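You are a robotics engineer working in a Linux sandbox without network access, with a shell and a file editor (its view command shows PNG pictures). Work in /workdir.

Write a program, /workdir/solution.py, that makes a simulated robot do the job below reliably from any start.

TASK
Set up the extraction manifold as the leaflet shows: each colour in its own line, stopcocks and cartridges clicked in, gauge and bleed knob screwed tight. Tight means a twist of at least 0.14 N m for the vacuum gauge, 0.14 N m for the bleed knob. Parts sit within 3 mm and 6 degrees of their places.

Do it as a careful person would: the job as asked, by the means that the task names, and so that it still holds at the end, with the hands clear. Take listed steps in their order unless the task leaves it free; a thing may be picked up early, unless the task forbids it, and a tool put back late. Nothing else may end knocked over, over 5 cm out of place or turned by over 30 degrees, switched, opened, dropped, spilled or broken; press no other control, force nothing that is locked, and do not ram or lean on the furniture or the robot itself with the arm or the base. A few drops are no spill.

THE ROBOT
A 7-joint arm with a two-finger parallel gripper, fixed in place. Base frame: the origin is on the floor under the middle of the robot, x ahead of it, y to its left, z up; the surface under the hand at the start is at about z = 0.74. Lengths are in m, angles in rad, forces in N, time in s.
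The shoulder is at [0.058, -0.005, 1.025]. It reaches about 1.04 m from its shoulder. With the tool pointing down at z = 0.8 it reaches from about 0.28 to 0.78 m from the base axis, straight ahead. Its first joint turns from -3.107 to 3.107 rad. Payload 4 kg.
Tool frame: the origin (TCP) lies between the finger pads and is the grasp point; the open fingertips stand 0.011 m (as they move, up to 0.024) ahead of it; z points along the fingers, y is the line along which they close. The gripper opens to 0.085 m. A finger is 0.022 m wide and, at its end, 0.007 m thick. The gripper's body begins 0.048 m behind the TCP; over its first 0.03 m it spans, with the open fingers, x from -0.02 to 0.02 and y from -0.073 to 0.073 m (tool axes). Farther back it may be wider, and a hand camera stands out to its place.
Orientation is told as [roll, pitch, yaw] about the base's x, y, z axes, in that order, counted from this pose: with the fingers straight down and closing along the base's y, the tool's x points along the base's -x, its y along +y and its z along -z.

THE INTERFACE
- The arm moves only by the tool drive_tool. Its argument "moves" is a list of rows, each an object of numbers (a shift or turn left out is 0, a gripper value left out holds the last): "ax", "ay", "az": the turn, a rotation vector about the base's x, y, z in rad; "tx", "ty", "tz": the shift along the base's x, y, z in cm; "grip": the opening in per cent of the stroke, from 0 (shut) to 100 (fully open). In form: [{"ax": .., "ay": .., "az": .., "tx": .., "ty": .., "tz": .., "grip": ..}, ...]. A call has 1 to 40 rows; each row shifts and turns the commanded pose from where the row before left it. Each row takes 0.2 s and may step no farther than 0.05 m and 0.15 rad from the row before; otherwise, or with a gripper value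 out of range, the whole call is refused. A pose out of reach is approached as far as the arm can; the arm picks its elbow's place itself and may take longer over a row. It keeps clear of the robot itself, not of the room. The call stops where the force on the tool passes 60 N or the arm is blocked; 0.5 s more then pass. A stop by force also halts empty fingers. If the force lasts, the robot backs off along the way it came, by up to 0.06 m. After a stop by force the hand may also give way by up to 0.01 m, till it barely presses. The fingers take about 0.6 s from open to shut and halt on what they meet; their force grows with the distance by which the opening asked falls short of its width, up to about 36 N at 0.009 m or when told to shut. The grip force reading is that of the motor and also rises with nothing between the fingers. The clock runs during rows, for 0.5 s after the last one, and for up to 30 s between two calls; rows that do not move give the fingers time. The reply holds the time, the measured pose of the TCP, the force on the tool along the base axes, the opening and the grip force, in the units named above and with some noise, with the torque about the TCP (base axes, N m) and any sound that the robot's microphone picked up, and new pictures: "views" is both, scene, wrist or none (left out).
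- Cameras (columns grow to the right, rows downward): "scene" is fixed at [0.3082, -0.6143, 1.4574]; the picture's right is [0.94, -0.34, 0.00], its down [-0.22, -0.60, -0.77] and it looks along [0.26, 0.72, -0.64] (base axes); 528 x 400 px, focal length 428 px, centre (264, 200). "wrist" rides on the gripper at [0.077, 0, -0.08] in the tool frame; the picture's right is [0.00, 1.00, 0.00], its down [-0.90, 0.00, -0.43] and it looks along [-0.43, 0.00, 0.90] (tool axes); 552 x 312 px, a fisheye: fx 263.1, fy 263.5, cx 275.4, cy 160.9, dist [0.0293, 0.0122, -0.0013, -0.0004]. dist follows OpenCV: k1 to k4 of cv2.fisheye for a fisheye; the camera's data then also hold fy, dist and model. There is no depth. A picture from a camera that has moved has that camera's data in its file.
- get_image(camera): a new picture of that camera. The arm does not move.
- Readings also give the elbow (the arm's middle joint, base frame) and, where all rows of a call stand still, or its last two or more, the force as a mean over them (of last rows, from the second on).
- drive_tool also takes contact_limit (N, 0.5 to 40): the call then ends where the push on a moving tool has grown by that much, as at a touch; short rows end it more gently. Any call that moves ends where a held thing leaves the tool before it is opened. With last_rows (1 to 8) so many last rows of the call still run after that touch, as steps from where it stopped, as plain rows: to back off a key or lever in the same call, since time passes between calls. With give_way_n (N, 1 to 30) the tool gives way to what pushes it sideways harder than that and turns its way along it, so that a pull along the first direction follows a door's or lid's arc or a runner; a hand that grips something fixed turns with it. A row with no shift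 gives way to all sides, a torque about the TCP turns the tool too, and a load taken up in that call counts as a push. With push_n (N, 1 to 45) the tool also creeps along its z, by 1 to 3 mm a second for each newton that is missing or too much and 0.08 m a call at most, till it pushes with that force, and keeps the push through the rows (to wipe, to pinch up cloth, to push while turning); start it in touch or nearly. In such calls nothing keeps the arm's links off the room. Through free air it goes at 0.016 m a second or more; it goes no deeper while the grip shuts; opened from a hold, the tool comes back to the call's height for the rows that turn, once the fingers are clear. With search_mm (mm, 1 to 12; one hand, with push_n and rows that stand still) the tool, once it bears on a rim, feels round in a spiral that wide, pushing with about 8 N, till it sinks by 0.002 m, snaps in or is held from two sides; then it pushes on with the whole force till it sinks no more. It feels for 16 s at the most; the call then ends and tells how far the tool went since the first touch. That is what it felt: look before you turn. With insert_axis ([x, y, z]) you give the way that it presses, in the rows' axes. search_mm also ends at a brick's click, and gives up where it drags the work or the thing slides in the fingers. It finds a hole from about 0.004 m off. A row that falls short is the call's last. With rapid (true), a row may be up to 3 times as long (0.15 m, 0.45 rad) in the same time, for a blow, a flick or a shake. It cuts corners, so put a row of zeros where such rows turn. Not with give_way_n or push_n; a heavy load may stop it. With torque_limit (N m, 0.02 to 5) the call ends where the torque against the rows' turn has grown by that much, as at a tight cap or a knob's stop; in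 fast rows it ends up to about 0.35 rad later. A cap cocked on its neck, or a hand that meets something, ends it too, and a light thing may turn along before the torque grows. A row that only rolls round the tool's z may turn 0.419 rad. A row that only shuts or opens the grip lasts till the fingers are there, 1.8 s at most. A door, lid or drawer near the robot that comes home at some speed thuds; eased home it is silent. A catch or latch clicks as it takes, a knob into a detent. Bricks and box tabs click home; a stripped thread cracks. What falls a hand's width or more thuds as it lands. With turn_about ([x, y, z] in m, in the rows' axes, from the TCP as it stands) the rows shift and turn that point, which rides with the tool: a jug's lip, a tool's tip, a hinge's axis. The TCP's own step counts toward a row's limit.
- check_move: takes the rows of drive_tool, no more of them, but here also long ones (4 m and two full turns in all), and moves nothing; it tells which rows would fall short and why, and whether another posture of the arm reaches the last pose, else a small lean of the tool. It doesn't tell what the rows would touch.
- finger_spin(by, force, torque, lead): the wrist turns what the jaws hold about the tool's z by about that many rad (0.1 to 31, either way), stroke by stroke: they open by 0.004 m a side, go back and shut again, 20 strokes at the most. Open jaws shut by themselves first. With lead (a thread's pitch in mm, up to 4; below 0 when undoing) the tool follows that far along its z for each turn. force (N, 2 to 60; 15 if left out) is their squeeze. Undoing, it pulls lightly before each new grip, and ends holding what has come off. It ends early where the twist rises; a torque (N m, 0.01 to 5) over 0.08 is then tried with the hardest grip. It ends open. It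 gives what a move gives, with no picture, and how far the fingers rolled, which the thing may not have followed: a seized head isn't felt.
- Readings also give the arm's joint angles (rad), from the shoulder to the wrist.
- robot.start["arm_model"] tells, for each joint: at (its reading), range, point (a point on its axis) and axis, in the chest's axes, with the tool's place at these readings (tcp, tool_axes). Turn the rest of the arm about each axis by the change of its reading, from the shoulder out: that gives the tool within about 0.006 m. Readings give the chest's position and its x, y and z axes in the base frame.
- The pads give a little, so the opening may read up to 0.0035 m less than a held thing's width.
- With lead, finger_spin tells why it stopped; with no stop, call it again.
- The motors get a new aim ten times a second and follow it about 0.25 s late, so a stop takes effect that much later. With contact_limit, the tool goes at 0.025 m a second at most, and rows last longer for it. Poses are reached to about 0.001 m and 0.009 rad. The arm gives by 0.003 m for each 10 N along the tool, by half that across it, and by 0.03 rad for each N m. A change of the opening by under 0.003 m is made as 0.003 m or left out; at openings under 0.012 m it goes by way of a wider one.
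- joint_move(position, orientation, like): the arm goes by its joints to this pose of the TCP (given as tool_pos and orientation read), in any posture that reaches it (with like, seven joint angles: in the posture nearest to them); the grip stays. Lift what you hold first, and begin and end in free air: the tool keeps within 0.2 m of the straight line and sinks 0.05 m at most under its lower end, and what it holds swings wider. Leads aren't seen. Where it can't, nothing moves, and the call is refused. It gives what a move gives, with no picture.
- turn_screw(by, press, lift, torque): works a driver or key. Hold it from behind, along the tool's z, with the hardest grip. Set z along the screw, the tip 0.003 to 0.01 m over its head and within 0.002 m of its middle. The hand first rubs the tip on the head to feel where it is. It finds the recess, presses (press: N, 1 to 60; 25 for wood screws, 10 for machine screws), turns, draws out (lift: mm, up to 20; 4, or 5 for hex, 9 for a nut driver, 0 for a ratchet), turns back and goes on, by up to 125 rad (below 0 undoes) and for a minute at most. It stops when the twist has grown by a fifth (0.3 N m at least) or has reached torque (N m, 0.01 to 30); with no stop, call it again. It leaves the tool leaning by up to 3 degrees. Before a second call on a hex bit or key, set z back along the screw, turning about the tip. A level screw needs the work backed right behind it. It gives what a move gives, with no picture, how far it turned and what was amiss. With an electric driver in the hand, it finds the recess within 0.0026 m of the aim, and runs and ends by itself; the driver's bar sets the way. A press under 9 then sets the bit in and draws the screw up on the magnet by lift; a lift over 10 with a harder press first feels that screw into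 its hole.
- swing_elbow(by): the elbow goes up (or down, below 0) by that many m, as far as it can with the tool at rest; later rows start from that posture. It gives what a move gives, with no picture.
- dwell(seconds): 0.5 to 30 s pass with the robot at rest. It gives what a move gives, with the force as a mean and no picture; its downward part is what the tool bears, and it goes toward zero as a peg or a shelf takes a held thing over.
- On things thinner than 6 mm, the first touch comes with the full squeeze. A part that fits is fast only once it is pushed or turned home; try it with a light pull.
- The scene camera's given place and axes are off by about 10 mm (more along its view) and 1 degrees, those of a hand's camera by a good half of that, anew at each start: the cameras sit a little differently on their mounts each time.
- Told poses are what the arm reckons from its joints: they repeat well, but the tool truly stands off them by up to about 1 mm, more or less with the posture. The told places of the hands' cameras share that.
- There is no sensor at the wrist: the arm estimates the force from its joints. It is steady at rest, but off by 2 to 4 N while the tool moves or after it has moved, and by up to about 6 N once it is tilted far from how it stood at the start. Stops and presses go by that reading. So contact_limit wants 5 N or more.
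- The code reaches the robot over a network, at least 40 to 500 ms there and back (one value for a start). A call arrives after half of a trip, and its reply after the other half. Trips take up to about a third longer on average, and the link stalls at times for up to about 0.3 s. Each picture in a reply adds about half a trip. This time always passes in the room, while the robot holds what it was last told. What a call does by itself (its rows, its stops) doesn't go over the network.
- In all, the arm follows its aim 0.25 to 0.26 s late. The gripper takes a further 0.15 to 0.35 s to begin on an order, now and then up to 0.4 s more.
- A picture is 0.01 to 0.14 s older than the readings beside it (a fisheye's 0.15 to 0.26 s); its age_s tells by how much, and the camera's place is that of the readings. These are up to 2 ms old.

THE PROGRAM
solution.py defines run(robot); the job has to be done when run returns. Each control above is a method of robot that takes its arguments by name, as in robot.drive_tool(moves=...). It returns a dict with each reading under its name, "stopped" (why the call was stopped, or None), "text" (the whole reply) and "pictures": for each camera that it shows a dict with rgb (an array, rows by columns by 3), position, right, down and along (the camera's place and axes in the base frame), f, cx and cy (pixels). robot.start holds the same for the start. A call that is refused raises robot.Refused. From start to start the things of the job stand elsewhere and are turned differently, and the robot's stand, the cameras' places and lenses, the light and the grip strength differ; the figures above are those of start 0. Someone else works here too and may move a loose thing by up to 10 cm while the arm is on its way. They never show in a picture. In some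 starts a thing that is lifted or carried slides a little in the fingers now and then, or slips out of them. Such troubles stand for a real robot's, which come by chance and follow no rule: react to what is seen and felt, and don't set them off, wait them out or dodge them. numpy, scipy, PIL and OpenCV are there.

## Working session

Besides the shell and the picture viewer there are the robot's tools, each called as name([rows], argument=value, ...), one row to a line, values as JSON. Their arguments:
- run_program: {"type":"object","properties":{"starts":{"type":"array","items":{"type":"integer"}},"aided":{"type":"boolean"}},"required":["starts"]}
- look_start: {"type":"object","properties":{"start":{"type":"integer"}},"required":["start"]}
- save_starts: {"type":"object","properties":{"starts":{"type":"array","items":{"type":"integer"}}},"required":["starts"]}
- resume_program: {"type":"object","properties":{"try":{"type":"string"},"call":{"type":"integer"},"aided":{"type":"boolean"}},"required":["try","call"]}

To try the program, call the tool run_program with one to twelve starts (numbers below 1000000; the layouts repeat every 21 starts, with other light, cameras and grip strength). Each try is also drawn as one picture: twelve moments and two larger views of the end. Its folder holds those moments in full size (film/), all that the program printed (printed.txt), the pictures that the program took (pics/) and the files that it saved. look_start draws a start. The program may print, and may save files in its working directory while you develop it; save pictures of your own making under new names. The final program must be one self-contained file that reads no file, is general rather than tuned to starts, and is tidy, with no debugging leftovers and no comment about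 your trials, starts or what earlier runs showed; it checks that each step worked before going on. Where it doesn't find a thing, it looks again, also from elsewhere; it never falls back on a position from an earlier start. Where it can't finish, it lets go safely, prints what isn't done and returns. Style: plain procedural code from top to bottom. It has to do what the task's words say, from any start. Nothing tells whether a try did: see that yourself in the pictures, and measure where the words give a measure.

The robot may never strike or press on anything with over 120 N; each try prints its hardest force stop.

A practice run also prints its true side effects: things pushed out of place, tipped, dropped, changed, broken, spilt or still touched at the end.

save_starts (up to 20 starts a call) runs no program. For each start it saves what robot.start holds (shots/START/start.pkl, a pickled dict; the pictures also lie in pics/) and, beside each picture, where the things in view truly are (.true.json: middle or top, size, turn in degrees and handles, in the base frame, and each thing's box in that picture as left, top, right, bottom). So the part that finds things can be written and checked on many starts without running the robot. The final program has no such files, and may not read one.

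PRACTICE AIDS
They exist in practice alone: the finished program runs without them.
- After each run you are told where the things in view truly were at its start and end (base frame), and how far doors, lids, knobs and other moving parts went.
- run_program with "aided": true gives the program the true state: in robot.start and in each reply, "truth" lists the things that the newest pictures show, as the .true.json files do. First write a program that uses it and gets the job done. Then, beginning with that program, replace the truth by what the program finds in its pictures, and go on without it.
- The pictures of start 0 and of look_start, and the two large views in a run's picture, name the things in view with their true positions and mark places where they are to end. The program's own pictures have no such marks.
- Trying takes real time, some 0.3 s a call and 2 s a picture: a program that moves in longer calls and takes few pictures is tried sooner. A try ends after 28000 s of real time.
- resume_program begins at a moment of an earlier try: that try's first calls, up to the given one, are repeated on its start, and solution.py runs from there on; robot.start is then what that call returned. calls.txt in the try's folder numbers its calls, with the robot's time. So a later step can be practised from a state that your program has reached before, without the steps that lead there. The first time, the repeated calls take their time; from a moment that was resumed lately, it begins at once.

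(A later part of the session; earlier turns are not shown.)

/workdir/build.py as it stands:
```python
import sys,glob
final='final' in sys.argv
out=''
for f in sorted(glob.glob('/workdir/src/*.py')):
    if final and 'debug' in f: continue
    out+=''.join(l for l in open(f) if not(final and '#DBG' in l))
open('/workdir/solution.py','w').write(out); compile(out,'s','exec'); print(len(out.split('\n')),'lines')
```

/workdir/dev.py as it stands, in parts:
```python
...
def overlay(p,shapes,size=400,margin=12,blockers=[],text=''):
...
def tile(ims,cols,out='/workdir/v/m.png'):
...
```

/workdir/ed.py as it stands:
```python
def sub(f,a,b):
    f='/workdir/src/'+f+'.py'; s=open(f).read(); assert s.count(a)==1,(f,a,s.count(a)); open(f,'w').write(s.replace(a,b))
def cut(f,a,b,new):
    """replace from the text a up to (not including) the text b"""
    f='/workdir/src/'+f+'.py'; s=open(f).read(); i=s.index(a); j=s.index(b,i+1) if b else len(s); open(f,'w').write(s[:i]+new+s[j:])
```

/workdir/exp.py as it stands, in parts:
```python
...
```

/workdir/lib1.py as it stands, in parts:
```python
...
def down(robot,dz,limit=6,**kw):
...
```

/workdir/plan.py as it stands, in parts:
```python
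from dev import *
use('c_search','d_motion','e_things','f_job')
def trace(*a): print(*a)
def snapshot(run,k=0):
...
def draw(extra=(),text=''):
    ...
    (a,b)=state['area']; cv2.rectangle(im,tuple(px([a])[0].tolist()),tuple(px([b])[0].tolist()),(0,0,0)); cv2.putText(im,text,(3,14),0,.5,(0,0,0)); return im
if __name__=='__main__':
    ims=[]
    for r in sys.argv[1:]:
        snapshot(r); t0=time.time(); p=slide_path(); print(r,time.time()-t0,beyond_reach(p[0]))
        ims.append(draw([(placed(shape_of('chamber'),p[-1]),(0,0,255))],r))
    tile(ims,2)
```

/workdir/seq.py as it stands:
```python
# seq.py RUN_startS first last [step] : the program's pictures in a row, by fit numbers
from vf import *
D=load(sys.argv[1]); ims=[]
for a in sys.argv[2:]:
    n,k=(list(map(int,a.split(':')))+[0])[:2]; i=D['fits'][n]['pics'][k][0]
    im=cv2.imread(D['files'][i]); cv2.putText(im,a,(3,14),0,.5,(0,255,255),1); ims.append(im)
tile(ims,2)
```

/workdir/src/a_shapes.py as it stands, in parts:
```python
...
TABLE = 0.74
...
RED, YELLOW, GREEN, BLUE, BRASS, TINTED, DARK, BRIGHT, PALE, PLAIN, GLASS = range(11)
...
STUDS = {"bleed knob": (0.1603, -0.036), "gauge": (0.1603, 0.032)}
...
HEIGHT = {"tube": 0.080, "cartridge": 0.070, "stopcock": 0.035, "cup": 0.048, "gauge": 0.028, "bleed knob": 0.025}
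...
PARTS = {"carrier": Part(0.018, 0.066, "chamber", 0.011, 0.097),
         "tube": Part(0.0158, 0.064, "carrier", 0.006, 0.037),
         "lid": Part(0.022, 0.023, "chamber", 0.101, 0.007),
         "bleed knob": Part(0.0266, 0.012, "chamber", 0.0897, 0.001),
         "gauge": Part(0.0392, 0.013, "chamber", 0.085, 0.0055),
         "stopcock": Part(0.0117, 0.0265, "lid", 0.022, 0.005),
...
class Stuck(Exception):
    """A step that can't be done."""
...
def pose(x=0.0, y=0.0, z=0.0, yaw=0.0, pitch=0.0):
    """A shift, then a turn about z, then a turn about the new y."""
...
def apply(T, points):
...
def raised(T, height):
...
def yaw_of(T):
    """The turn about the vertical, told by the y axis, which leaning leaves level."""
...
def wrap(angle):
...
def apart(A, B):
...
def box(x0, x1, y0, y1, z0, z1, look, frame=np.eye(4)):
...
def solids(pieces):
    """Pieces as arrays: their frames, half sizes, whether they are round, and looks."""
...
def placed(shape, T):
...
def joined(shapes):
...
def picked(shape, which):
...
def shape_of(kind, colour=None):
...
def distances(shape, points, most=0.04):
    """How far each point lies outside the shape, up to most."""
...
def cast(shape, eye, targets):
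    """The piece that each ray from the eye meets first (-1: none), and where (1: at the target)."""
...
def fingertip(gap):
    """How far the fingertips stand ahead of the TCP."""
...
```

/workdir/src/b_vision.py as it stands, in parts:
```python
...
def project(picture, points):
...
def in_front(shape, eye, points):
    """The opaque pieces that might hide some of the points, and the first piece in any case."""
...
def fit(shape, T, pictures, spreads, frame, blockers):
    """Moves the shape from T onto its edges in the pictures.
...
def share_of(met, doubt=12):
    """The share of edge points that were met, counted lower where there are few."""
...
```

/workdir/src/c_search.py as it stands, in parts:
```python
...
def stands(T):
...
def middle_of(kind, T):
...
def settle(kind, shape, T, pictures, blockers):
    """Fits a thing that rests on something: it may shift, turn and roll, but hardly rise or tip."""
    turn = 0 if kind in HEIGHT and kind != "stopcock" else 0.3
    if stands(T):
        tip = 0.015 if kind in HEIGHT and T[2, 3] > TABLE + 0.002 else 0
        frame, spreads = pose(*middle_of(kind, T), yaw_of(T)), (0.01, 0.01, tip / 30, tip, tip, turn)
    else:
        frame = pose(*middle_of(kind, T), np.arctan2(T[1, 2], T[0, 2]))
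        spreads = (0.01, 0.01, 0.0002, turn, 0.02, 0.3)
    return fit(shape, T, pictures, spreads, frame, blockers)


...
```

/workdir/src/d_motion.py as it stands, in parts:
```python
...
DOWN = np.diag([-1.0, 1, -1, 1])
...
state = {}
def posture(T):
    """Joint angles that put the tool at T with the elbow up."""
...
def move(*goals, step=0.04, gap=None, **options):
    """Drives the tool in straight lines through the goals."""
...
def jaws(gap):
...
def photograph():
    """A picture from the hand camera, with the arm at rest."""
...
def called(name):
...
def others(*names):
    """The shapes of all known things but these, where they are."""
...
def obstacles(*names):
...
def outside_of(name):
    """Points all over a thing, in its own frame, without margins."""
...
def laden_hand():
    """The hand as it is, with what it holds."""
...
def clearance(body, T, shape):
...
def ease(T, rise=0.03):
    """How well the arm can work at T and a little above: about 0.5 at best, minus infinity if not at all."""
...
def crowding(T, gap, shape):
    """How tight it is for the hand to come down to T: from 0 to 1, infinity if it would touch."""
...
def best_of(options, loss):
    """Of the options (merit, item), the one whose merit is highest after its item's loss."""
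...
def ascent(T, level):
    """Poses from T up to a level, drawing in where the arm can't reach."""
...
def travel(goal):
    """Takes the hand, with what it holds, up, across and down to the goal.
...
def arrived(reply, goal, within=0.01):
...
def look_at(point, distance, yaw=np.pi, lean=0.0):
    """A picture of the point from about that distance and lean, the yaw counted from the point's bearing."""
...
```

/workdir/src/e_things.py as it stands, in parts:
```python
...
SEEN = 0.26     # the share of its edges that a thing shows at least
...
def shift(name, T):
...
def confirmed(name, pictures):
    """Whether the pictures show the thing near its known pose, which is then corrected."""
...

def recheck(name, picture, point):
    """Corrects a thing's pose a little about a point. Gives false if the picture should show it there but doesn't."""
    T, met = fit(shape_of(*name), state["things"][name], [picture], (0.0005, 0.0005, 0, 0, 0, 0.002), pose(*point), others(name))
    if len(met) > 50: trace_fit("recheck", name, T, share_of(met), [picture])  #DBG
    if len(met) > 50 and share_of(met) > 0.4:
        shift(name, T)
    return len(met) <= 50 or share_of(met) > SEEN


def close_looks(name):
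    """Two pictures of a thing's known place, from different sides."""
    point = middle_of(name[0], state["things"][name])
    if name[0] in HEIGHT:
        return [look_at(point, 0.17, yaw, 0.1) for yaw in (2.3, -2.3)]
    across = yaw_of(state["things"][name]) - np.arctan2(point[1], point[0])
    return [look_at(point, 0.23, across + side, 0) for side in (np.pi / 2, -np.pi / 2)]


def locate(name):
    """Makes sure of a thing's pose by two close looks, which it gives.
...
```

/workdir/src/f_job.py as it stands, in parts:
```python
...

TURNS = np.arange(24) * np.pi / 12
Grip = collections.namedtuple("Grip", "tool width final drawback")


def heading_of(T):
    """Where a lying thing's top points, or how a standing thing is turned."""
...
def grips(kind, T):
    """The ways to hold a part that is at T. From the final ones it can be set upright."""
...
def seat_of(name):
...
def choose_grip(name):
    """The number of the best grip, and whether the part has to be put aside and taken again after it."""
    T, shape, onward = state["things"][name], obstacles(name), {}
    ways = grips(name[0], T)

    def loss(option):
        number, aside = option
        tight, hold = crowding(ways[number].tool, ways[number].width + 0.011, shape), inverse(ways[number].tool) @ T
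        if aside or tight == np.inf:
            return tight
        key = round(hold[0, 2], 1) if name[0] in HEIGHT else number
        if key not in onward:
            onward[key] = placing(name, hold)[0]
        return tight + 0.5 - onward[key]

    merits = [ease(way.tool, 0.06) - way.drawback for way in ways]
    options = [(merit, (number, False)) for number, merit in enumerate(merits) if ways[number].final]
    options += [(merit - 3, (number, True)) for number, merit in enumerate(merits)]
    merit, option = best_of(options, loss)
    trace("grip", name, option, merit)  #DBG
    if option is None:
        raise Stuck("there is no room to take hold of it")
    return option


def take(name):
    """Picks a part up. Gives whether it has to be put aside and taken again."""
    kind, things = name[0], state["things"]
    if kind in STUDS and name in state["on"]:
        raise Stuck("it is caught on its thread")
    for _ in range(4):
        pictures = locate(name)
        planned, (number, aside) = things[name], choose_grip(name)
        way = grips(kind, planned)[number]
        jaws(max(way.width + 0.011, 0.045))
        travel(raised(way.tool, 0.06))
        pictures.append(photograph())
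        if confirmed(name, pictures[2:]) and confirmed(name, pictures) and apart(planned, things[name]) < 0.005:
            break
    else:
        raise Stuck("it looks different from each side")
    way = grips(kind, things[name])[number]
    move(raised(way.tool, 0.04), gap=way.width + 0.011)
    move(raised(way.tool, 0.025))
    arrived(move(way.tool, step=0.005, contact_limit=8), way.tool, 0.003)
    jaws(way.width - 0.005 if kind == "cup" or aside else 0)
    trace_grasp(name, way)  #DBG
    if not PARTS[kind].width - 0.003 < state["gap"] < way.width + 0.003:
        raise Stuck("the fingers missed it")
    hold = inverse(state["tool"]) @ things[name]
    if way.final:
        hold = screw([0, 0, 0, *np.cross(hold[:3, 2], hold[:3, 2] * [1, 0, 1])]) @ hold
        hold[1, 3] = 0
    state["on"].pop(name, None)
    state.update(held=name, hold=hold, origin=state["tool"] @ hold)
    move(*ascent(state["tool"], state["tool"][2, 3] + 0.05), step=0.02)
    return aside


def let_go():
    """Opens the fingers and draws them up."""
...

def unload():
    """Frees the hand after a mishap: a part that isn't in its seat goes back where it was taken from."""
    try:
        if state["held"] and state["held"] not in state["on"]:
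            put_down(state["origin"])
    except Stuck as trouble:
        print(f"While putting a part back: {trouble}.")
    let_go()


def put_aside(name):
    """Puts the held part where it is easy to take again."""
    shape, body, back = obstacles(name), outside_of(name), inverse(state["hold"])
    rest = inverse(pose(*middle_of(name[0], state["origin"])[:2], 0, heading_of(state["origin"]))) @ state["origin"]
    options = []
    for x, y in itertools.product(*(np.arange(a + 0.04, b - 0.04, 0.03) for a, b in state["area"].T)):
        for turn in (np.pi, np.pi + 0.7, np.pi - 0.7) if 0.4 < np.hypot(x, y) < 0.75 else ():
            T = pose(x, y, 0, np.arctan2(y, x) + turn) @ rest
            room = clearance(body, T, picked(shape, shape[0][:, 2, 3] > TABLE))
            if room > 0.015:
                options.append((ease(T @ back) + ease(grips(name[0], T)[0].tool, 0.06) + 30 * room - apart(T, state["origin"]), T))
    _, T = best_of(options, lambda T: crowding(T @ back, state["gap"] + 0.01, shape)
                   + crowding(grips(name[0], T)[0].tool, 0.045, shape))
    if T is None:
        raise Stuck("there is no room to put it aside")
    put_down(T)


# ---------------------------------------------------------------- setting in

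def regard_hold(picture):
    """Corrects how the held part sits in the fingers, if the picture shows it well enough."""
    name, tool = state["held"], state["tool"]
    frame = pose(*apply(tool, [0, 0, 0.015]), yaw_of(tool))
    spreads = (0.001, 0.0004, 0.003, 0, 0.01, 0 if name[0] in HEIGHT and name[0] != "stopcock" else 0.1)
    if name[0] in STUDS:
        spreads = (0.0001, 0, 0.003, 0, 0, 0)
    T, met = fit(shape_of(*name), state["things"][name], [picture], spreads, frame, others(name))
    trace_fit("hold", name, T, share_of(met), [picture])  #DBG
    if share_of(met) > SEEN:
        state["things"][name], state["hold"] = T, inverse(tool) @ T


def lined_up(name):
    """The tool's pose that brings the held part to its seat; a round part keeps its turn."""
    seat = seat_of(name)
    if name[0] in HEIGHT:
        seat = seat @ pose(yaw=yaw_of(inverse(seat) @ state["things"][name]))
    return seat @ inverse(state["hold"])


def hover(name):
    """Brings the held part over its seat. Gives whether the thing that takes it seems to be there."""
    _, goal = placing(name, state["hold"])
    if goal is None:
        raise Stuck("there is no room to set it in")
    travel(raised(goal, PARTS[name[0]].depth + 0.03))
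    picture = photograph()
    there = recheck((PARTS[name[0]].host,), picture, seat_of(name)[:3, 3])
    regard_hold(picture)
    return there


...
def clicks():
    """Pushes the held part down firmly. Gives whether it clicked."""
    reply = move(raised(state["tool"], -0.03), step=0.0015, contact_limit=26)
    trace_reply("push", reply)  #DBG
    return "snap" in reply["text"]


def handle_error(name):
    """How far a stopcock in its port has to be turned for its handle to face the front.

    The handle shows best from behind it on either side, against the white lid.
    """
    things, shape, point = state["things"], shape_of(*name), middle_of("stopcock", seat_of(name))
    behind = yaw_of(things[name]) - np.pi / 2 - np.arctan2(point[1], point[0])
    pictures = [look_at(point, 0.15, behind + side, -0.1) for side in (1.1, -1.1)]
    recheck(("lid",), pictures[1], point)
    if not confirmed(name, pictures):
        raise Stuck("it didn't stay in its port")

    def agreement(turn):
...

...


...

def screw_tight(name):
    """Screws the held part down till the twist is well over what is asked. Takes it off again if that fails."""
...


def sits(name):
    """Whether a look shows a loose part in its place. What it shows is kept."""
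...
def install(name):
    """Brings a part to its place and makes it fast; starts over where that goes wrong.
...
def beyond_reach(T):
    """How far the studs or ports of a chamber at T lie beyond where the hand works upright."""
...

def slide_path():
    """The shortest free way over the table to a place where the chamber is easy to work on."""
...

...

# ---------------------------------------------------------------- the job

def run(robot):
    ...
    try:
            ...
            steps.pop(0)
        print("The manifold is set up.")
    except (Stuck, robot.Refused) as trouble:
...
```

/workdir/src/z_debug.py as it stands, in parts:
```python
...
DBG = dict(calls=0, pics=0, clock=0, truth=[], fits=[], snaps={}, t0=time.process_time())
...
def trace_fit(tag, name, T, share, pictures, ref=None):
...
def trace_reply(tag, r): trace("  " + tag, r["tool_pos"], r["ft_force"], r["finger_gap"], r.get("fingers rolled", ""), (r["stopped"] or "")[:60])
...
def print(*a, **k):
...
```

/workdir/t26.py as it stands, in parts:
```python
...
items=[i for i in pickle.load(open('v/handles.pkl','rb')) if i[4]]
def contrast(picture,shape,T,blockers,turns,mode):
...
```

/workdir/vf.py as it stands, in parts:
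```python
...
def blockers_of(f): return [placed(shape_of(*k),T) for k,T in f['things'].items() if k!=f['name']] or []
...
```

```bash
cd /workdir && python3 - <<'E'
s=open('t26.py').read()
s=s[:s.index('res={}')]+'''
ims=[]; E=[]
for run,n,f,ps,t in items:
    name=f['name']; shape=shape_of(*name); bl=blockers_of(f); body=picked(shape,[0,1,2,5]); home=f['ref']; mode=(3,0,.2)
    truth=np.radians(t['yaw']); out=[]; es=[]
    T,met=settle('stopcock',body,home,ps,bl)
    lid=f['things']['lid',]; back=inverse(home)
    v0=[fit(body,T,[p],(.001,.001,.001,0,0,0),pose(*T[:3,3]),bl)[0] for p in ps]
    v1=[fit(body,raised(home,-.001),[p],(.001,.001,.001,0,0,0),pose(*T[:3,3]),bl)[0] for p in ps]
    both=joined([body,placed(shape_of('lid'),back@raised(lid,.001))]); bl2=blockers_of(dict(f,things={k:v for k,v in f['things'].items() if k!=('lid',)}))
    v2=[fit(both,raised(home,-.001),[p],(.001,.001,.001,0,0,0),pose(*T[:3,3]),bl2)[0] for p in ps]
    A=np.arange(-np.pi,np.pi,.1); r=A[sum(contrast(p,shape,X,bl,A,mode) for p,X in zip(ps,v0)).argmax()]
    v3=[fit(shape,raised(home,-.001)@pose(yaw=r-yaw_of(home)),[p],(.001,.001,.001,0,0,0),pose(*T[:3,3]),bl)[0] for p in ps]
    for Ts in (v0,v1,v2,v3,[f['T']]*2):
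        B=r+np.arange(-.3,.301,.02); c=np.array([contrast(p,shape,X,bl,B,mode) for p,X in zip(ps,Ts)])
        e=[np.degrees(wrap(B[v.argmax()]-truth)) for v in (c[0],c[1],c.sum(0))]; out.append('%4.0f %4.0f =%5.1f'%tuple(e)); es.append(e[2])
    print(run,n,name[1],' | '.join(out),'old %.1f'%np.degrees(wrap(yaw_of(f['T'])-truth))); E.append(es)
    if n in(124,135,145):
        for k in (0,1): ims.append(overlay(ps[k],[placed(shape,v0[k]@pose(yaw=truth-yaw_of(v0[k])))],240,8,bl,'%s %d'%(run[-7:],n)))
print(np.sqrt((np.array(E)**2).mean(0)),abs(np.array(E)).max(0))
tile(ims,4)
'''
open('t26.py','w').write(s)
E
python3 t26.py
```

```text
024_start2 145 0    0    7 =  3.8 |    0    5 =  2.7 |   -1    5 =  2.7 |    0    5 =  3.8 |    0    7 =  3.8 old 1.7
024_start4 125 0   -3    4 = -0.6 |   -2    4 =  1.7 |   -2    4 =  0.5 |   -2    4 =  1.7 |   -2    5 =  1.7 old 1.1
024_start4 128 0    1   -5 = -1.7 |    1   -3 = -1.7 |    5   -4 =  0.5 |    1   -1 = -0.6 |    1   -1 =  0.5 old -0.7
024_start4 145 1   -2    3 =  0.2 |   -2    3 =  0.2 |   -2    4 =  0.2 |   -1    1 =  0.2 |   -2    4 =  1.4 old 1.6
025_start0 133 0    4   -8 = -2.2 |    4   -4 = -1.0 |    6   -6 = -1.0 |    1   -4 = -1.0 |    6   -1 =  2.4 old 1.3
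025_start0 136 0   -5    3 = -0.3 |   -6    1 = -1.4 |   -6    1 = -1.4 |   -4    1 = -1.4 |   -4   -0 = -0.3 old -0.5
025_start0 151 1   -5   -1 = -1.2 |   -0   -0 = -0.1 |   -3   -0 = -0.1 |    1   -0 = -0.1 |    1   -0 = -0.1 old 1.7
025_start0 154 1   -3    3 =  2.7 |   -2    3 =  0.4 |   -4    3 =  0.4 |   -1    3 =  0.4 |   -2    3 =  0.4 old 0.8
025_start0 157 1   -2    4 =  1.5 |   -3    1 = -0.8 |   -3    1 = -0.8 |   -1    1 = -0.8 |   -5    1 = -2.0 old -0.9
025_start0 172 2  -16  -34 =-33.7 |  -16  -36 =-35.9 |  -16  -34 =-33.7 |  -16  -36 =-35.9 |  -16  -35 =-34.8 old -8.1
025_start0 175 2   -2    5 =  1.5 |   -2    5 =  2.6 |   -4    0 =  0.3 |   -3    5 =  0.3 |   -2    5 =  0.3 old -1.9
025_start0 178 2    3   -3 =  1.2 |    3   -3 =  0.0 |    1   -3 =  0.0 |    5   -3 =  2.3 |    6   -1 =  3.5 old 7.3
025_start0 181 2    4   -4 = -1.3 |    3   -5 = -0.2 |    1   -5 = -2.4 |    3   -5 = -0.2 |    4   -2 =  1.0 old 0.8
025_start3 121 0   -2    6 =  0.8 |   -2    4 =  1.9 |   -0    5 =  1.9 |   -0    4 =  0.8 |   -2    5 =  0.8 old 1.7
025_start3 124 0    1  -12 = -6.2 |    1  -10 = -5.0 |    3   -5 = -1.6 |   -2   -6 = -1.6 |   -0   -2 = -0.4 old -1.0
025_start3 135 1   -6   -2 = -4.5 |   -4   -1 = -2.2 |   -6    1 = -2.2 |   -2   -2 = -2.2 |   -2   -2 = -2.2 old -0.5
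025_start3 138 1    1   -5 = -2.3 |    2   -5 = -1.1 |    2   -5 = -0.0 |   -1   -2 = -1.1 |    2   -1 = -0.0 old -0.7
025_start3 153 2    1   -5 = -1.7 |   -1   -3 = -1.7 |   -1   -4 = -1.7 |   -1   -3 = -1.7 |    1   -3 = -0.6 old -0.1
[8.295  8.6725 8.0423 8.6003 8.3645] [33.6535 35.9453 33.6535 35.9453 34.7994]
```

View /workdir/v/m.png

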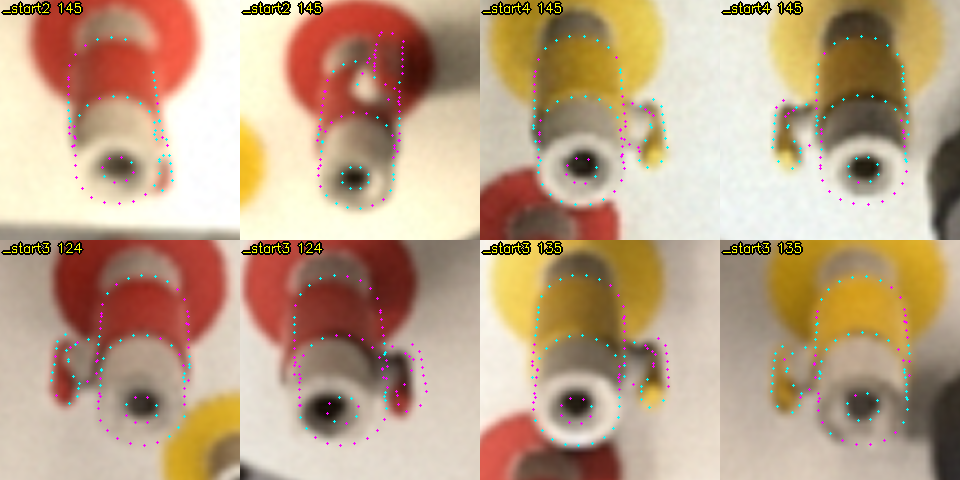

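```bash
cd /workdir && python3 - <<'E'
s=open('t26.py').read()
s=s.replace("for Ts in (v0,v1,v2,v3,[f['T']]*2):","""v4=[fit(shape_of('lid'),lid,[p],(.001,.001,.001,0,0,0),pose(*T[:3,3]),bl2+[placed(body,home)])[0]@inverse(lid)@raised(home,-.001) for p in ps]
    for Ts in (v2,v4,[raised(X,-.0005) for X in v4],[raised(X,-.001) for X in v4],[raised(X,.001) for X in v4]):""")
open('t26.py','w').write(s)
E
python3 t26.py
```

```text
024_start2 145 0   -1    5 =  2.7 |   -1    5 =  2.7 |   -1    7 =  2.7 |   -1    6 =  2.7 |   -1    6 =  2.7 old 1.7
024_start4 125 0   -2    4 =  0.5 |   -2    4 = -0.6 |   -4    4 =  0.5 |   -4    4 =  0.5 |   -2    3 = -0.6 old 1.1
024_start4 128 0    5   -4 =  0.5 |    7   -4 =  0.5 |    7   -4 =  0.5 |    7   -4 =  1.7 |    5   -3 =  0.5 old -0.7
024_start4 145 1   -2    4 =  0.2 |   -4    4 =  0.2 |   -4    5 =  0.2 |   -4    5 =  0.2 |   -2    4 =  0.2 old 1.6
025_start0 133 0    6   -6 = -1.0 |    7   -8 = -1.0 |    7   -8 = -1.0 |    7   -8 = -1.0 |    5   -6 =  1.3 old 1.3
025_start0 136 0   -6    1 = -1.4 |   -4    1 = -1.4 |   -6    1 = -1.4 |   -6    1 = -1.4 |   -4   -1 = -1.4 old -0.5
025_start0 151 1   -3   -0 = -0.1 |   -3   -0 = -0.1 |   -3    2 = -0.1 |   -3    2 = -0.1 |   -3   -0 = -0.1 old 1.7
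025_start0 154 1   -4    3 =  0.4 |   -4    3 =  0.4 |   -5    3 =  0.4 |   -6    3 =  0.4 |   -3    0 =  0.4 old 0.8
025_start0 157 1   -3    1 = -0.8 |   -5    1 = -0.8 |   -5    1 = -0.8 |   -5    1 = -0.8 |   -3   -1 = -0.8 old -0.9
025_start0 172 2  -16  -34 =-33.7 |  -16  -34 =-33.7 |  -16  -36 =-35.9 |  -16  -38 =-38.2 |  -16  -33 =-32.5 old -8.1
025_start0 175 2   -4    0 =  0.3 |   -4    0 =  0.3 |   -4    0 = -2.0 |   -4    3 = -2.0 |   -2    0 =  0.3 old -1.9
025_start0 178 2    1   -3 =  0.0 |    1   -3 =  0.0 |    2   -3 =  0.0 |    2   -3 =  0.0 |    0   -3 =  0.0 old 7.3
025_start0 181 2    1   -5 = -2.4 |    1   -5 = -2.4 |    1   -5 = -1.3 |    3   -5 = -2.4 |   -0   -2 = -2.4 old 0.8
025_start3 121 0   -0    5 =  1.9 |   -0    5 =  1.9 |   -0    5 =  0.8 |   -0    6 =  3.0 |    1    4 =  1.9 old 1.7
025_start3 124 0    3   -5 = -1.6 |    5   -5 = -1.6 |    5   -6 = -1.6 |    5   -6 = -1.6 |    2   -4 = -1.6 old -1.0
025_start3 135 1   -6    1 = -2.2 |   -6    1 = -2.2 |   -6    4 = -2.2 |   -6    4 = -1.0 |   -4    1 = -2.2 old -0.5
025_start3 138 1    2   -5 = -0.0 |    2   -5 = -0.0 |    5   -6 = -0.0 |    6   -6 = -0.0 |    3   -5 = -1.1 old -0.7
025_start3 153 2   -1   -4 = -1.7 |   -1   -5 = -1.7 |    1   -6 = -1.7 |    1   -6 = -1.7 |   -2   -4 = -2.9 old -0.1
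[8.0423 8.0426 8.5639 9.1348 7.8016] [33.6535 33.6535 35.9453 38.2372 32.5076]
```

```bash
cd /workdir && cat > e1.py <<'E'
from ed import *
sub('c_search','(0.01, 0.01, tip / 30, tip, tip, turn)','(0.01, 0.01, tip / 50, tip, tip, turn)')
sub('c_search','spreads = (0.01, 0.01, 0.0002, turn, 0.02, 0.3)','spreads = (0.01, 0.01, 0, turn, 0.01, 0.3)')
cut('e_things','def recheck','def close_looks','''def as_shown(name, picture, point):
    """A thing's pose, corrected a little about a point by one picture, and which of its edge points were met."""
    spreads = (0.0005, 0.0005, 0.0004, 0, 0, 0.002)
    return fit(shape_of(*name), state["things"][name], [picture], spreads, pose(*point), others(name))


def recheck(name, picture, point):
    """Takes over where a picture shows a thing, if it does so clearly. Gives which edge points were met."""
    T, met = as_shown(name, picture, point)
    if len(met) > 50: trace_fit("recheck", name, T, share_of(met), [picture])  #DBG
    if len(met) > 50 and share_of(met) > 0.38:
        shift(name, raised(T, state["things"][name][2, 3] - T[2, 3]))
    return met


''')
sub('f_job','''        pictures = locate(name)
        planned,''','''        locate(name)
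        planned,''')
sub('f_job','''        pictures.append(photograph())
        if confirmed(name, pictures[2:]) and confirmed(name, pictures) and apart(planned, things[name]) < 0.005:
''','''        if share_of(recheck(name, photograph(), middle_of(kind, planned))) > 0.2 and apart(planned, things[name]) < 0.005:
''')
sub('f_job','''    state.update(held=name, hold=hold, origin=state["tool"] @ hold)
    move(*ascent(state["tool"], state["tool"][2, 3] + 0.05), step=0.02)
    return aside
''','''    state.update(held=name, hold=hold)
    free = way_out()
    state["origin"] = free @ hold
    if apart(free, state["tool"]) > 0.01:
        trace("   WAY OUT", free[:3, 3] - state["tool"][:3, 3])  #DBG
        move(raised(state["tool"], 0.005), raised(free, 0.005), step=0.005, contact_limit=8)
    move(*ascent(state["tool"], state["tool"][2, 3] + 0.05), step=0.02)
    return aside
''')
sub('f_job','''def take(name):''','''def way_out():
    """The nearest pose of the tool, level with the present one, from which the held part can go straight up."""
    body, shape, start = laden_hand(), obstacles(state["held"]), state["tool"]
    least = min(clearance(body, raised(start, 0.005), shape) - 0.002, 0.003)
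    for distance, turn in itertools.product(np.arange(0, 0.11, 0.02), TURNS[::2]):
        across = [pose(d * np.cos(turn), d * np.sin(turn)) @ start for d in np.linspace(0, distance, 5)]
        path = [raised(T, 0.005) for T in across] + [raised(across[-1], height) for height in np.arange(0.015, 0.1, 0.01)]
        if ease(across[-1]) > -np.inf and all(clearance(body, T, shape) > least for T in path):
            return across[-1]
    return start


def take(name):''')
cut('f_job','def regard_hold','def lined_up','''def regard_hold(picture):
    """Corrects how the held part sits in the fingers, in which it may have slid down."""
    name, tool = state["held"], state["tool"]
    frame, best = pose(*apply(tool, [0, 0, 0.015]), yaw_of(tool)), (SEEN, None)
    spreads = (0.001, 0.0004, 0.003, 0, 0.01, 0 if name[0] in HEIGHT and name[0] != "stopcock" else 0.1)
    if name[0] in STUDS:
        spreads = (0.0001, 0, 0.003, 0, 0, 0)
    for drop in (0, 0.006, 0.012):
        T, met = fit(shape_of(*name), raised(state["things"][name], -drop), [picture], spreads, frame, others(name))
        best = max(best, (share_of(met) - 12 * drop, T), key=lambda entry: entry[0])
    trace_fit("hold", name, best[1], best[0], [picture])  #DBG
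    if best[1] is not None:
        state["things"][name], state["hold"] = best[1], inverse(tool) @ best[1]
    elif name[0] not in HEIGHT:
        raise Stuck("it has turned in the fingers")


''')
sub('f_job','''    there = recheck((PARTS[name[0]].host,), picture, seat_of(name)[:3, 3])
    regard_hold(picture)
    return there
''','''    met = recheck((PARTS[name[0]].host,), picture, seat_of(name)[:3, 3])
    regard_hold(picture)
    return len(met) <= 50 or share_of(met) > SEEN
''')
sub('f_job','step=0.0015, contact_limit=26)','step=0.0015, contact_limit=31)')
cut('f_job','def handle_error','def screw_tight','''def handle_contrast(picture, name, turns):
    """For each turn of a stopcock in its port: how much its lever's place stands out from what lies behind."""
    shape, home, eye = shape_of(*name), seat_of(name), picture["pose"][:3, 3]
    error = as_shown(("lid",), picture, home[:3, 3])[0] @ inverse(state["things"]["lid",])
    point, ticks = middle_of("stopcock", error @ home), np.arange(-0.021, 0.021, 0.00035)
    grid = point + np.stack(np.meshgrid(ticks, ticks), -1) @ np.linalg.svd([point - eye])[2][1:]
    layers, pixels, grid = picture["layers"], project(picture, grid).astype(np.float32), grid.reshape(-1, 3)
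    ink = cv2.remap(3 * layers[TINTED] - layers[DARK], pixels, None, cv2.INTER_LINEAR).ravel()
    scene = placed(joined([placed(picked(shape, BODY), home)] + others(name)), error)
    behind, depth = cast(in_front(scene, eye, grid), eye, grid)
    for piece in np.unique(behind):
        ink[behind == piece] -= np.median(ink[behind == piece]) + 0.2
    sights = (cast(placed(picked(shape, HANDLE), error @ home @ pose(yaw=turn)), eye, grid) for turn in turns)
    return np.array([ink[(piece == 1) & (reach < depth)].sum() for piece, reach in sights])


def handle_turn(name):
    """How far the handle of a stopcock in its port is turned from the front.

    It shows best from behind it on either side, against the white lid; so the looks are repeated
    if it is found far from where it was expected.
    """
    things, point = state["things"], middle_of("stopcock", seat_of(name))
    for _ in range(3):
        expected = yaw_of(things[name])
        behind = expected - np.pi / 2 - np.arctan2(point[1], point[0])
        pictures, turn = [look_at(point, 0.15, behind + side, -0.1) for side in (1.1, -1.1)], 0
        recheck(("lid",), pictures[1], point)
        for turns in (np.arange(-np.pi, np.pi, 0.1), np.arange(-0.15, 0.151, 0.015)):
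            turn += turns[sum(handle_contrast(picture, name, turn + turns) for picture in pictures).argmax()]
        things[name] = seat_of(name) @ pose(yaw=turn)
        trace_fit("handle", name, things[name], 1, pictures, seat_of(name))  #DBG
        if abs(wrap(yaw_of(things[name]) - expected)) < 0.35:
            break
    return wrap(turn)


def click_stopcock(name):
    """Turns a stopcock that stands loose in its port till its handle faces the front, and clicks it in.

    It is held by two of its hub's eight flats, as it would roll in any other grip.
    """
    part, shape = PARTS["stopcock"], obstacles(name)

    def above(yaw):
        return seat_of(name) @ pose(z=part.level, yaw=yaw) @ DOWN @ pose(z=-fingertip(part.width))

    def sweep(yaw):
        return posture(above(yaw))[6] - posture(above(yaw + turn))[6]

    for attempt in range(6):
        turn = handle_turn(name)
        _, flat = best_of([(ease(above(yaw)) + ease(above(yaw + turn)) - 0.2 * abs(sweep(yaw)), yaw) for yaw in FLATS],
                          lambda yaw: crowding(above(yaw + turn), part.width + 0.011, shape))
        if flat is None:
            raise Stuck("there is no room to turn it")
        jaws(part.width + 0.011)
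        travel(raised(above(flat + turn), 0.025))
        arrived(move(above(flat + turn), step=0.005, contact_limit=8), above(flat + turn), 0.003)
        jaws(0)
        state.update(held=name, hold=inverse(state["tool"]) @ state["things"][name])
        move(*[above(flat + turn + share * sweep(flat)) for share in (0.25, 0.5, 0.75) if abs(turn) > 0.5], above(flat))
        if abs(turn) < 0.06 + 0.02 * attempt and clicks():
            state["held"], state["things"][name] = None, raised(seat_of(name), -0.001)
            return
        let_go()
    raise Stuck("it doesn't click in")


''')
sub('f_job','''TURNS = np.arange(24) * np.pi / 12
''','''TURNS = np.arange(24) * np.pi / 12
FLATS = (np.arange(8) + 0.5) * np.pi / 4    # of a stopcock's hub
BODY, HANDLE = [0, 1, 2], [3, 4]            # a stopcock's pieces
''')
sub('f_job','''            unload()
    raise Stuck(f"{called(name)}: {reason}")''','''            unload()
            if kind not in STUDS:
                state["on"].pop(name, None)
    raise Stuck(f"{called(name)}: {reason}")''')
cut('f_job','def slide_path','# ---------------------------------------------------------------- the job','''def workable(T):
    """Whether a chamber at T would leave the hand room at its studs and at the parts that lie near it."""
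    name, things = ("chamber",), state["things"]
    chamber, shape = placed(shape_of(*name), T), obstacles(name)
    if any(crowding(T @ pose(x, y, 0.115, yaw) @ DOWN, 0.06, shape) > 0.3 for x, y in STUDS.values() for yaw in TURNS[::3]):
        return False
    for part, there in things.items():
        if part[0] in PARTS and distances(chamber, there[None, :3, 3], 0.13)[0] < 0.12:
            shape = joined([obstacles(name, part), chamber])
            if not any(ease(way.tool, 0.06) > -np.inf and crowding(way.tool, way.width + 0.011, shape) < 0.6
                       for way in grips(part[0], there)):
                return False
    return True


def slide_path():
    """The shortest free way over the table to a place where the chamber is easy to work on."""
    name = ("chamber",)
    start, shape, body = state["things"][name], obstacles(name), outside_of(name)[::3]
    standing, footprint = picked(shape, shape[0][:, 2, 3] > TABLE), body * [1, 1, 0, 0] + [0, 0, 0.01, 0]
    least = min(clearance(body, start, standing) - 0.002, 0.008)

    def place(cell):
        return pose(0.02 * cell[0], 0.02 * cell[1]) @ start @ pose(yaw=0.12 * cell[2])

    queue, seen = [(0, [(0, 0, 0)])], set()
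    while queue:
        cost, cells = heapq.heappop(queue)
        if cells[-1] in seen or max(map(abs, cells[-1])) > 18:
            continue
        seen.add(cells[-1])
        T = place(cells[-1])
        room = clearance(body, T, standing)
        if room < least or beyond_reach(T) > beyond_reach(start) + 0.03:
            continue
        if beyond_reach(T) < -0.015 and clearance(footprint, T, standing) > 0.015 and workable(T):
            return [place(cell) for cell in cells]
        for step in itertools.product((-1, 0, 1), repeat=3):
            cell = tuple(a + b for a, b in zip(cells[-1], step))
            if cell not in seen:
                heapq.heappush(queue, (cost + np.linalg.norm(step) * (1 + 0.02 / max(room, 0.004)), cells + [cell]))
    raise Stuck("the chamber is out of reach and hemmed in")


def wall_grip(path):
    """The hold on one of the chamber's long walls that can follow the path farthest, and that much of the path."""
    shape, options = obstacles(("chamber",)), []
    for x, side, yaw, lean in itertools.product((0.02, -0.02, -0.05), (-1, 1), (0, np.pi), (0, 0.2, 0.4)):
        hold = pose(x, side * 0.0405, 0.082, yaw, lean) @ DOWN @ pose(z=-fingertip(0.008))
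        way = list(itertools.takewhile(lambda T: ease(T @ hold, 0.05) > -np.inf and crowding(T @ hold, 0.028, shape) < 1, path))
        if len(way) > 1:
            options.append((len(way) / 3 + min(ease(T @ hold, 0.05) for T in way) + 5 * x, hold, way))
    if not options:
        raise Stuck("there is no room to take hold of the chamber")
    return max(options, key=lambda option: option[0])[1:]


def bring_chamber():
    """Slides the empty chamber nearer if it stands too far out, with the hand bearing some of its weight."""
    name = ("chamber",)
    for _ in range(7):
        locate(name)
        if beyond_reach(state["things"][name]) < 0:
            return
        hold, path = wall_grip(slide_path())
        trace("slide", len(path), path[0][:2, 3], yaw_of(path[0]), path[-1][:2, 3], yaw_of(path[-1]), hold[:3, 3])  #DBG
        jaws(0.028)
        travel(raised(path[0] @ hold, 0.045))
        if share_of(recheck(name, photograph(), path[0][:3, 3])) < 0.2:
            continue
        arrived(move(path[0] @ hold, step=0.005, contact_limit=8), path[0] @ hold, 0.003)
        jaws(0)
        if 0.005 < state["gap"] < 0.012:
            reply = move(*[raised(T @ hold, 0.005) for T in path], path[-1] @ hold, step=0.005, contact_limit=25)
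            trace_reply("slid", reply)  #DBG
            moved = state["tool"] @ inverse(hold)
            state["things"][name] = pose(*moved[:2, 3], TABLE, yaw_of(moved))
        jaws(0.028)
        move(*ascent(state["tool"], state["tool"][2, 3] + 0.045), step=0.01)
    raise Stuck("the chamber doesn't come within reach")


''')
sub('f_job','''        print("The manifold is set up.")''','''        steps = [("cup", line) for line in range(4) if not sits(("cup", line))]
        while steps:
            state["on"].pop(steps[0])
            install(steps[0])
            steps.pop(0)
        print("The manifold is set up.")''')
E
python3 e1.py && python3 - <<'E'
s=open('plan.py').read()
s=s.replace("print(r,time.time()-t0,beyond_reach(p[0]))","h,w=wall_grip(p); print(r,time.time()-t0,beyond_reach(p[0]),len(p),len(w),h[:3,3],h[:3,2])")
s=s.replace("[(placed(shape_of('chamber'),p[-1]),(0,0,255))]","[(placed(picked(shape_of('chamber'),[0,1,2,3,15]),T),(0,160,0)) for T in p[3::4]]+[(placed(shape_of('chamber'),p[-1]),(0,0,255))]")
open('plan.py','w').write(s)
E
python3 plan.py 025_start0 025_start3 025_start6 025_start18
```

```text
025_start0 0.6653082370758057 0.13347155504751795 9 9 [ 0.02   -0.0405  0.1065] [ 0.  0. -1.]
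025_start3 0.08754420280456543 0.023775907991010925 2 2 [0.02   0.0405 0.1065] [ 0.  0. -1.]Traceback (most recent call last):
  File "/workdir/plan.py", line 19, in <module>
    snapshot(r); t0=time.time(); p=slide_path(); h,w=wall_grip(p); print(r,time.time()-t0,beyond_reach(p[0]),len(p),len(w),h[:3,3],h[:3,2])
                                   ~~~~~~~~~~^^
  File "f_job", line 432, in slide_path
dev.Stuck: the chamber is out of reach and hemmed in
```

View /workdir/v/m.png

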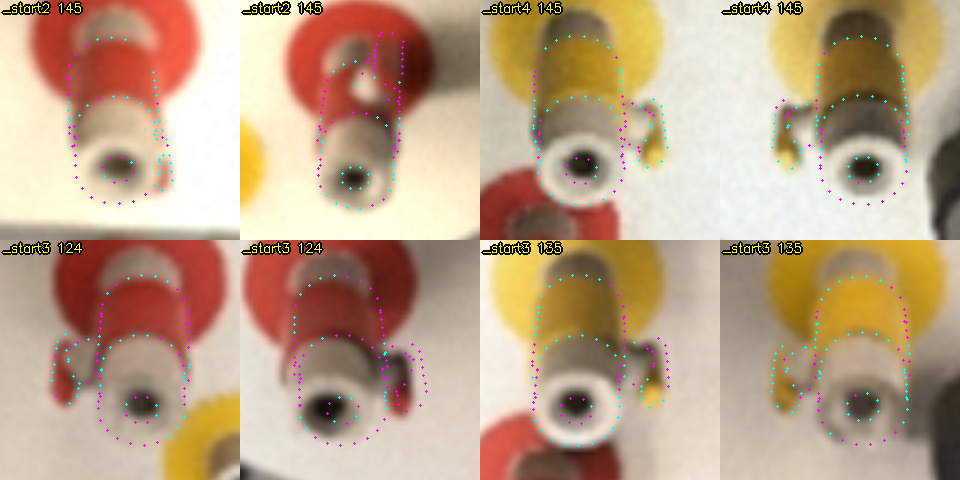

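```bash
cd /workdir && cat > e1.py <<'E'
from ed import *
cut('f_job','def put_aside','# ---------------------------------------------------------------- setting in','''def spare_place(name, kept_free):
    """A place on the table for the held part, clear of the shapes to be kept free, where it is easy to take again."""
    shape, body, back = joined([obstacles(name)] + kept_free), outside_of(name), inverse(state["hold"])
    rest = inverse(pose(*middle_of(name[0], state["origin"])[:2], 0, heading_of(state["origin"]))) @ state["origin"]
    standing, options = picked(shape, shape[0][:, 2, 3] > TABLE), []
    turns = TURNS[::2] if stands(rest) else (np.pi, np.pi + 0.7, np.pi - 0.7)
    for x, y in itertools.product(*(np.arange(a + 0.04, b - 0.04, 0.03) for a, b in state["area"].T)):
        for turn in turns if 0.35 < np.hypot(x, y) < 0.75 else ():
            T = pose(x, y, 0, np.arctan2(y, x) + turn) @ rest
            room = min(clearance(body[::3], T, standing), (apply(T, body[:, :3])[:, :2] - state["area"][0]).min() + 0.02)
            if room > 0.015:
                onward = 0 if stands(T) else ease(grips(name[0], T)[0].tool, 0.06)
                options.append((ease(T @ back) + onward + 30 * room - apart(T, state["origin"]), T))
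    _, T = best_of(options, lambda T: crowding(T @ back, state["gap"] + 0.01, shape)
                   + (0 if stands(T) else crowding(grips(name[0], T)[0].tool, 0.045, shape)))
    if T is None:
        raise Stuck("there is no room to put it aside")
    return T


''')
sub('f_job','''                put_aside(name)
''','''                put_down(spare_place(name, []))
''')
cut('f_job','def workable','def wall_grip','''def workable(T, ignored):
    """Whether a chamber at T would leave the hand room at its studs and at the parts that lie near it."""
    name, things = ("chamber",), state["things"]
    chamber, shape = placed(shape_of(*name), T), obstacles(name, *ignored)
    if any(crowding(T @ pose(x, y, 0.115, yaw) @ DOWN, 0.06, shape) > 0.3 for x, y in STUDS.values() for yaw in TURNS[::3]):
        return False
    for part, there in things.items():
        if part[0] in PARTS and part not in ignored and distances(chamber, there[None, :3, 3], 0.13)[0] < 0.12:
            shape = joined([obstacles(name, part, *ignored), chamber])
            if not any(ease(way.tool, 0.06) > -np.inf and crowding(way.tool, way.width + 0.011, shape) < 0.6
                       for way in grips(part[0], there)):
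                return False
    return True


def footprint():
    """Points just over the table under all of the chamber, in its frame."""
    return outside_of(("chamber",))[::3] * [1, 1, 0, 0] + [0, 0, 0.01, 0]


def slide_path(ignored):
    """The shortest way over the table to a place where the chamber is easy to work on; None if there is none."""
    name = ("chamber",)
    start, shape, body, foot = state["things"][name], obstacles(name, *ignored), outside_of(name)[::3], footprint()
    standing = picked(shape, shape[0][:, 2, 3] > TABLE)
    least = min(clearance(body, start, standing) - 0.002, 0.008)

    def place(cell):
        return pose(0.02 * cell[0], 0.02 * cell[1]) @ start @ pose(yaw=0.12 * cell[2])

    queue, seen = [(0, [(0, 0, 0)])], set()
    while queue:
        cost, cells = heapq.heappop(queue)
        if cells[-1] in seen or max(map(abs, cells[-1])) > 14:
            continue
        seen.add(cells[-1])
        T = place(cells[-1])
        room = clearance(body, T, standing) if beyond_reach(T) < beyond_reach(start) + 0.03 else -1
        if room < least:
            continue
        if beyond_reach(T) < -0.015 and clearance(foot, T, standing) > 0.015 and workable(T, ignored):
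            return [place(cell) for cell in cells]
        for step in itertools.product((-1, 0, 1), repeat=3):
            cell = tuple(a + b for a, b in zip(cells[-1], step))
            if cell not in seen:
                heapq.heappush(queue, (cost + np.linalg.norm(step) * (1 + 0.02 / max(room, 0.004)), cells + [cell]))
    return None


def make_way():
    """Puts aside the loose part that is most in the chamber's way."""
    loose = [name for name in state["things"] if name[0] in PARTS and name not in state["on"]]
    path = slide_path(loose)
    if path is None:
        raise Stuck("it is out of reach and hemmed in")
    swept = np.concatenate([apply(T, footprint()[:, :3]) for T in path[1:]])
    name = min(loose, key=lambda name: distances(placed(shape_of(*name), state["things"][name]), swept, 0.1).min())
    trace("make way", name, len(path), path[-1][:2, 3], yaw_of(path[-1]))  #DBG
    take(name)
    put_down(spare_place(name, [placed(solids([box(-0.125, 0.19, -0.065, 0.08, 0, 0.11, PLAIN)]), T) for T in path]))


''')
cut('f_job','def bring_chamber','# ---------------------------------------------------------------- the job','''def slide(hold, path):
    """Slides the empty chamber along the path, with the hand bearing some of its weight."""
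    name = ("chamber",)
    trace("slide", len(path), path[0][:2, 3], yaw_of(path[0]), path[-1][:2, 3], yaw_of(path[-1]), hold[:3, 3])  #DBG
    jaws(0.028)
    travel(raised(path[0] @ hold, 0.045))
    if share_of(recheck(name, photograph(), path[0][:3, 3])) < 0.2:
        raise Stuck("it isn't where it was")
    arrived(move(path[0] @ hold, step=0.005, contact_limit=8), path[0] @ hold, 0.003)
    jaws(0)
    if 0.005 < state["gap"] < 0.012:
        reply = move(*[raised(T @ hold, 0.005) for T in path], path[-1] @ hold, step=0.005, contact_limit=25)
        trace_reply("slid", reply)  #DBG
        moved = state["tool"] @ inverse(hold)
        state["things"][name] = pose(*moved[:2, 3], TABLE, yaw_of(moved))
    let_go()


def bring_chamber():
    """Brings the chamber nearer if it stands too far out."""
    name, reason = ("chamber",), "it doesn't come within reach"
    for _ in range(8):
        try:
            locate(name)
            if beyond_reach(state["things"][name]) < 0:
                return
            path = slide_path([])
            if path is None:
                make_way()
            else:
                slide(*wall_grip(path))
        except Stuck as trouble:
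            reason = trouble
            trace("TROUBLE", name, trouble)  #DBG
            unload()
    raise Stuck(f"chamber: {reason}")


''')
sub('f_job','"there is no room to take hold of the chamber"','"there is no room to take hold of it"')
E
python3 e1.py && python3 - <<'E'
s=open('plan.py').read()
s=s[:s.index("if __name__")]+'''if __name__=='__main__':
    ims=[]
    def take(name):
        way=grips(name[0],state["things"][name])[choose_grip(name)[0]]; state.update(hold=inverse(way.tool)@state["things"][name],origin=state["things"][name],gap=way.width,held=name)
    def put_down(T): state["things"][state["held"]]=T; state["held"]=None
    for r in sys.argv[1:]:
        snapshot(r); t0=time.time(); p=slide_path([])
        while p is None: print('none',time.time()-t0); make_way(); print(time.time()-t0); p=slide_path([])
        h,w=wall_grip(p); print(r,time.time()-t0,beyond_reach(p[0]),len(p),len(w),h[:3,3],h[:3,2])
        ims.append(draw([(placed(picked(shape_of('chamber'),[0,1,2,3,15]),T),(0,160,0)) for T in p[3::4]]+[(placed(shape_of('chamber'),p[-1]),(0,0,255))],r))
    tile(ims,2)
'''
open('plan.py','w').write(s)
E
python3 plan.py 025_start0 025_start3 025_start6 025_start18
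```

```text
025_start0 0.6195666790008545 0.13347155504751795 9 9 [ 0.02   -0.0405  0.1065] [ 0.  0. -1.]
025_start3 0.08960175514221191 0.023775907991010925 2 2 [0.02   0.0405 0.1065] [ 0.  0. -1.]
none 0.5507371425628662
make way ('lid',) 9 [0.5355 0.2052] -0.1749430672753619
grip ('lid',) (8, False) 0.39394191729947364
3.416390895843506
025_start6 3.840549945831299 0.1389137336506604 9 9 [ 0.02   -0.0405  0.1065] [ 0.  0. -1.]
025_start18 0.5281398296356201 0.0655124324194174 11 11 [ 0.02   -0.0405  0.1065] [ 0.  0. -1.]
```

View /workdir/v/m.png

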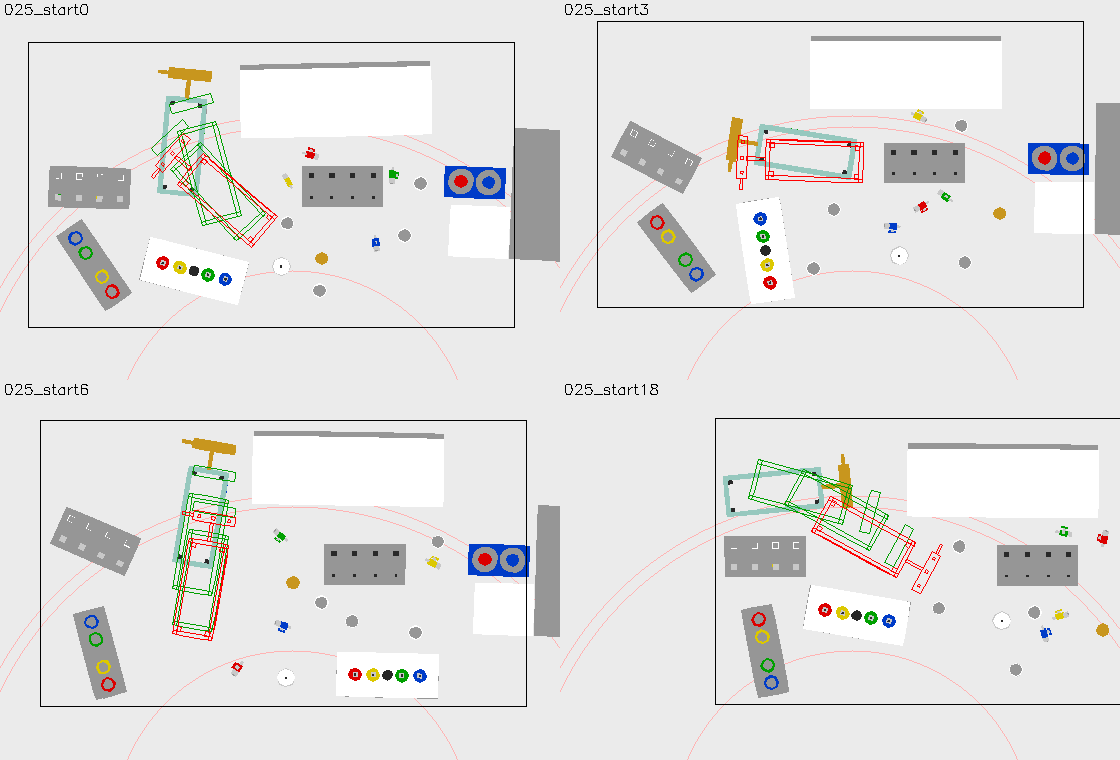

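```bash
cd /workdir && python3 build.py
```

```text
1672 lines
```

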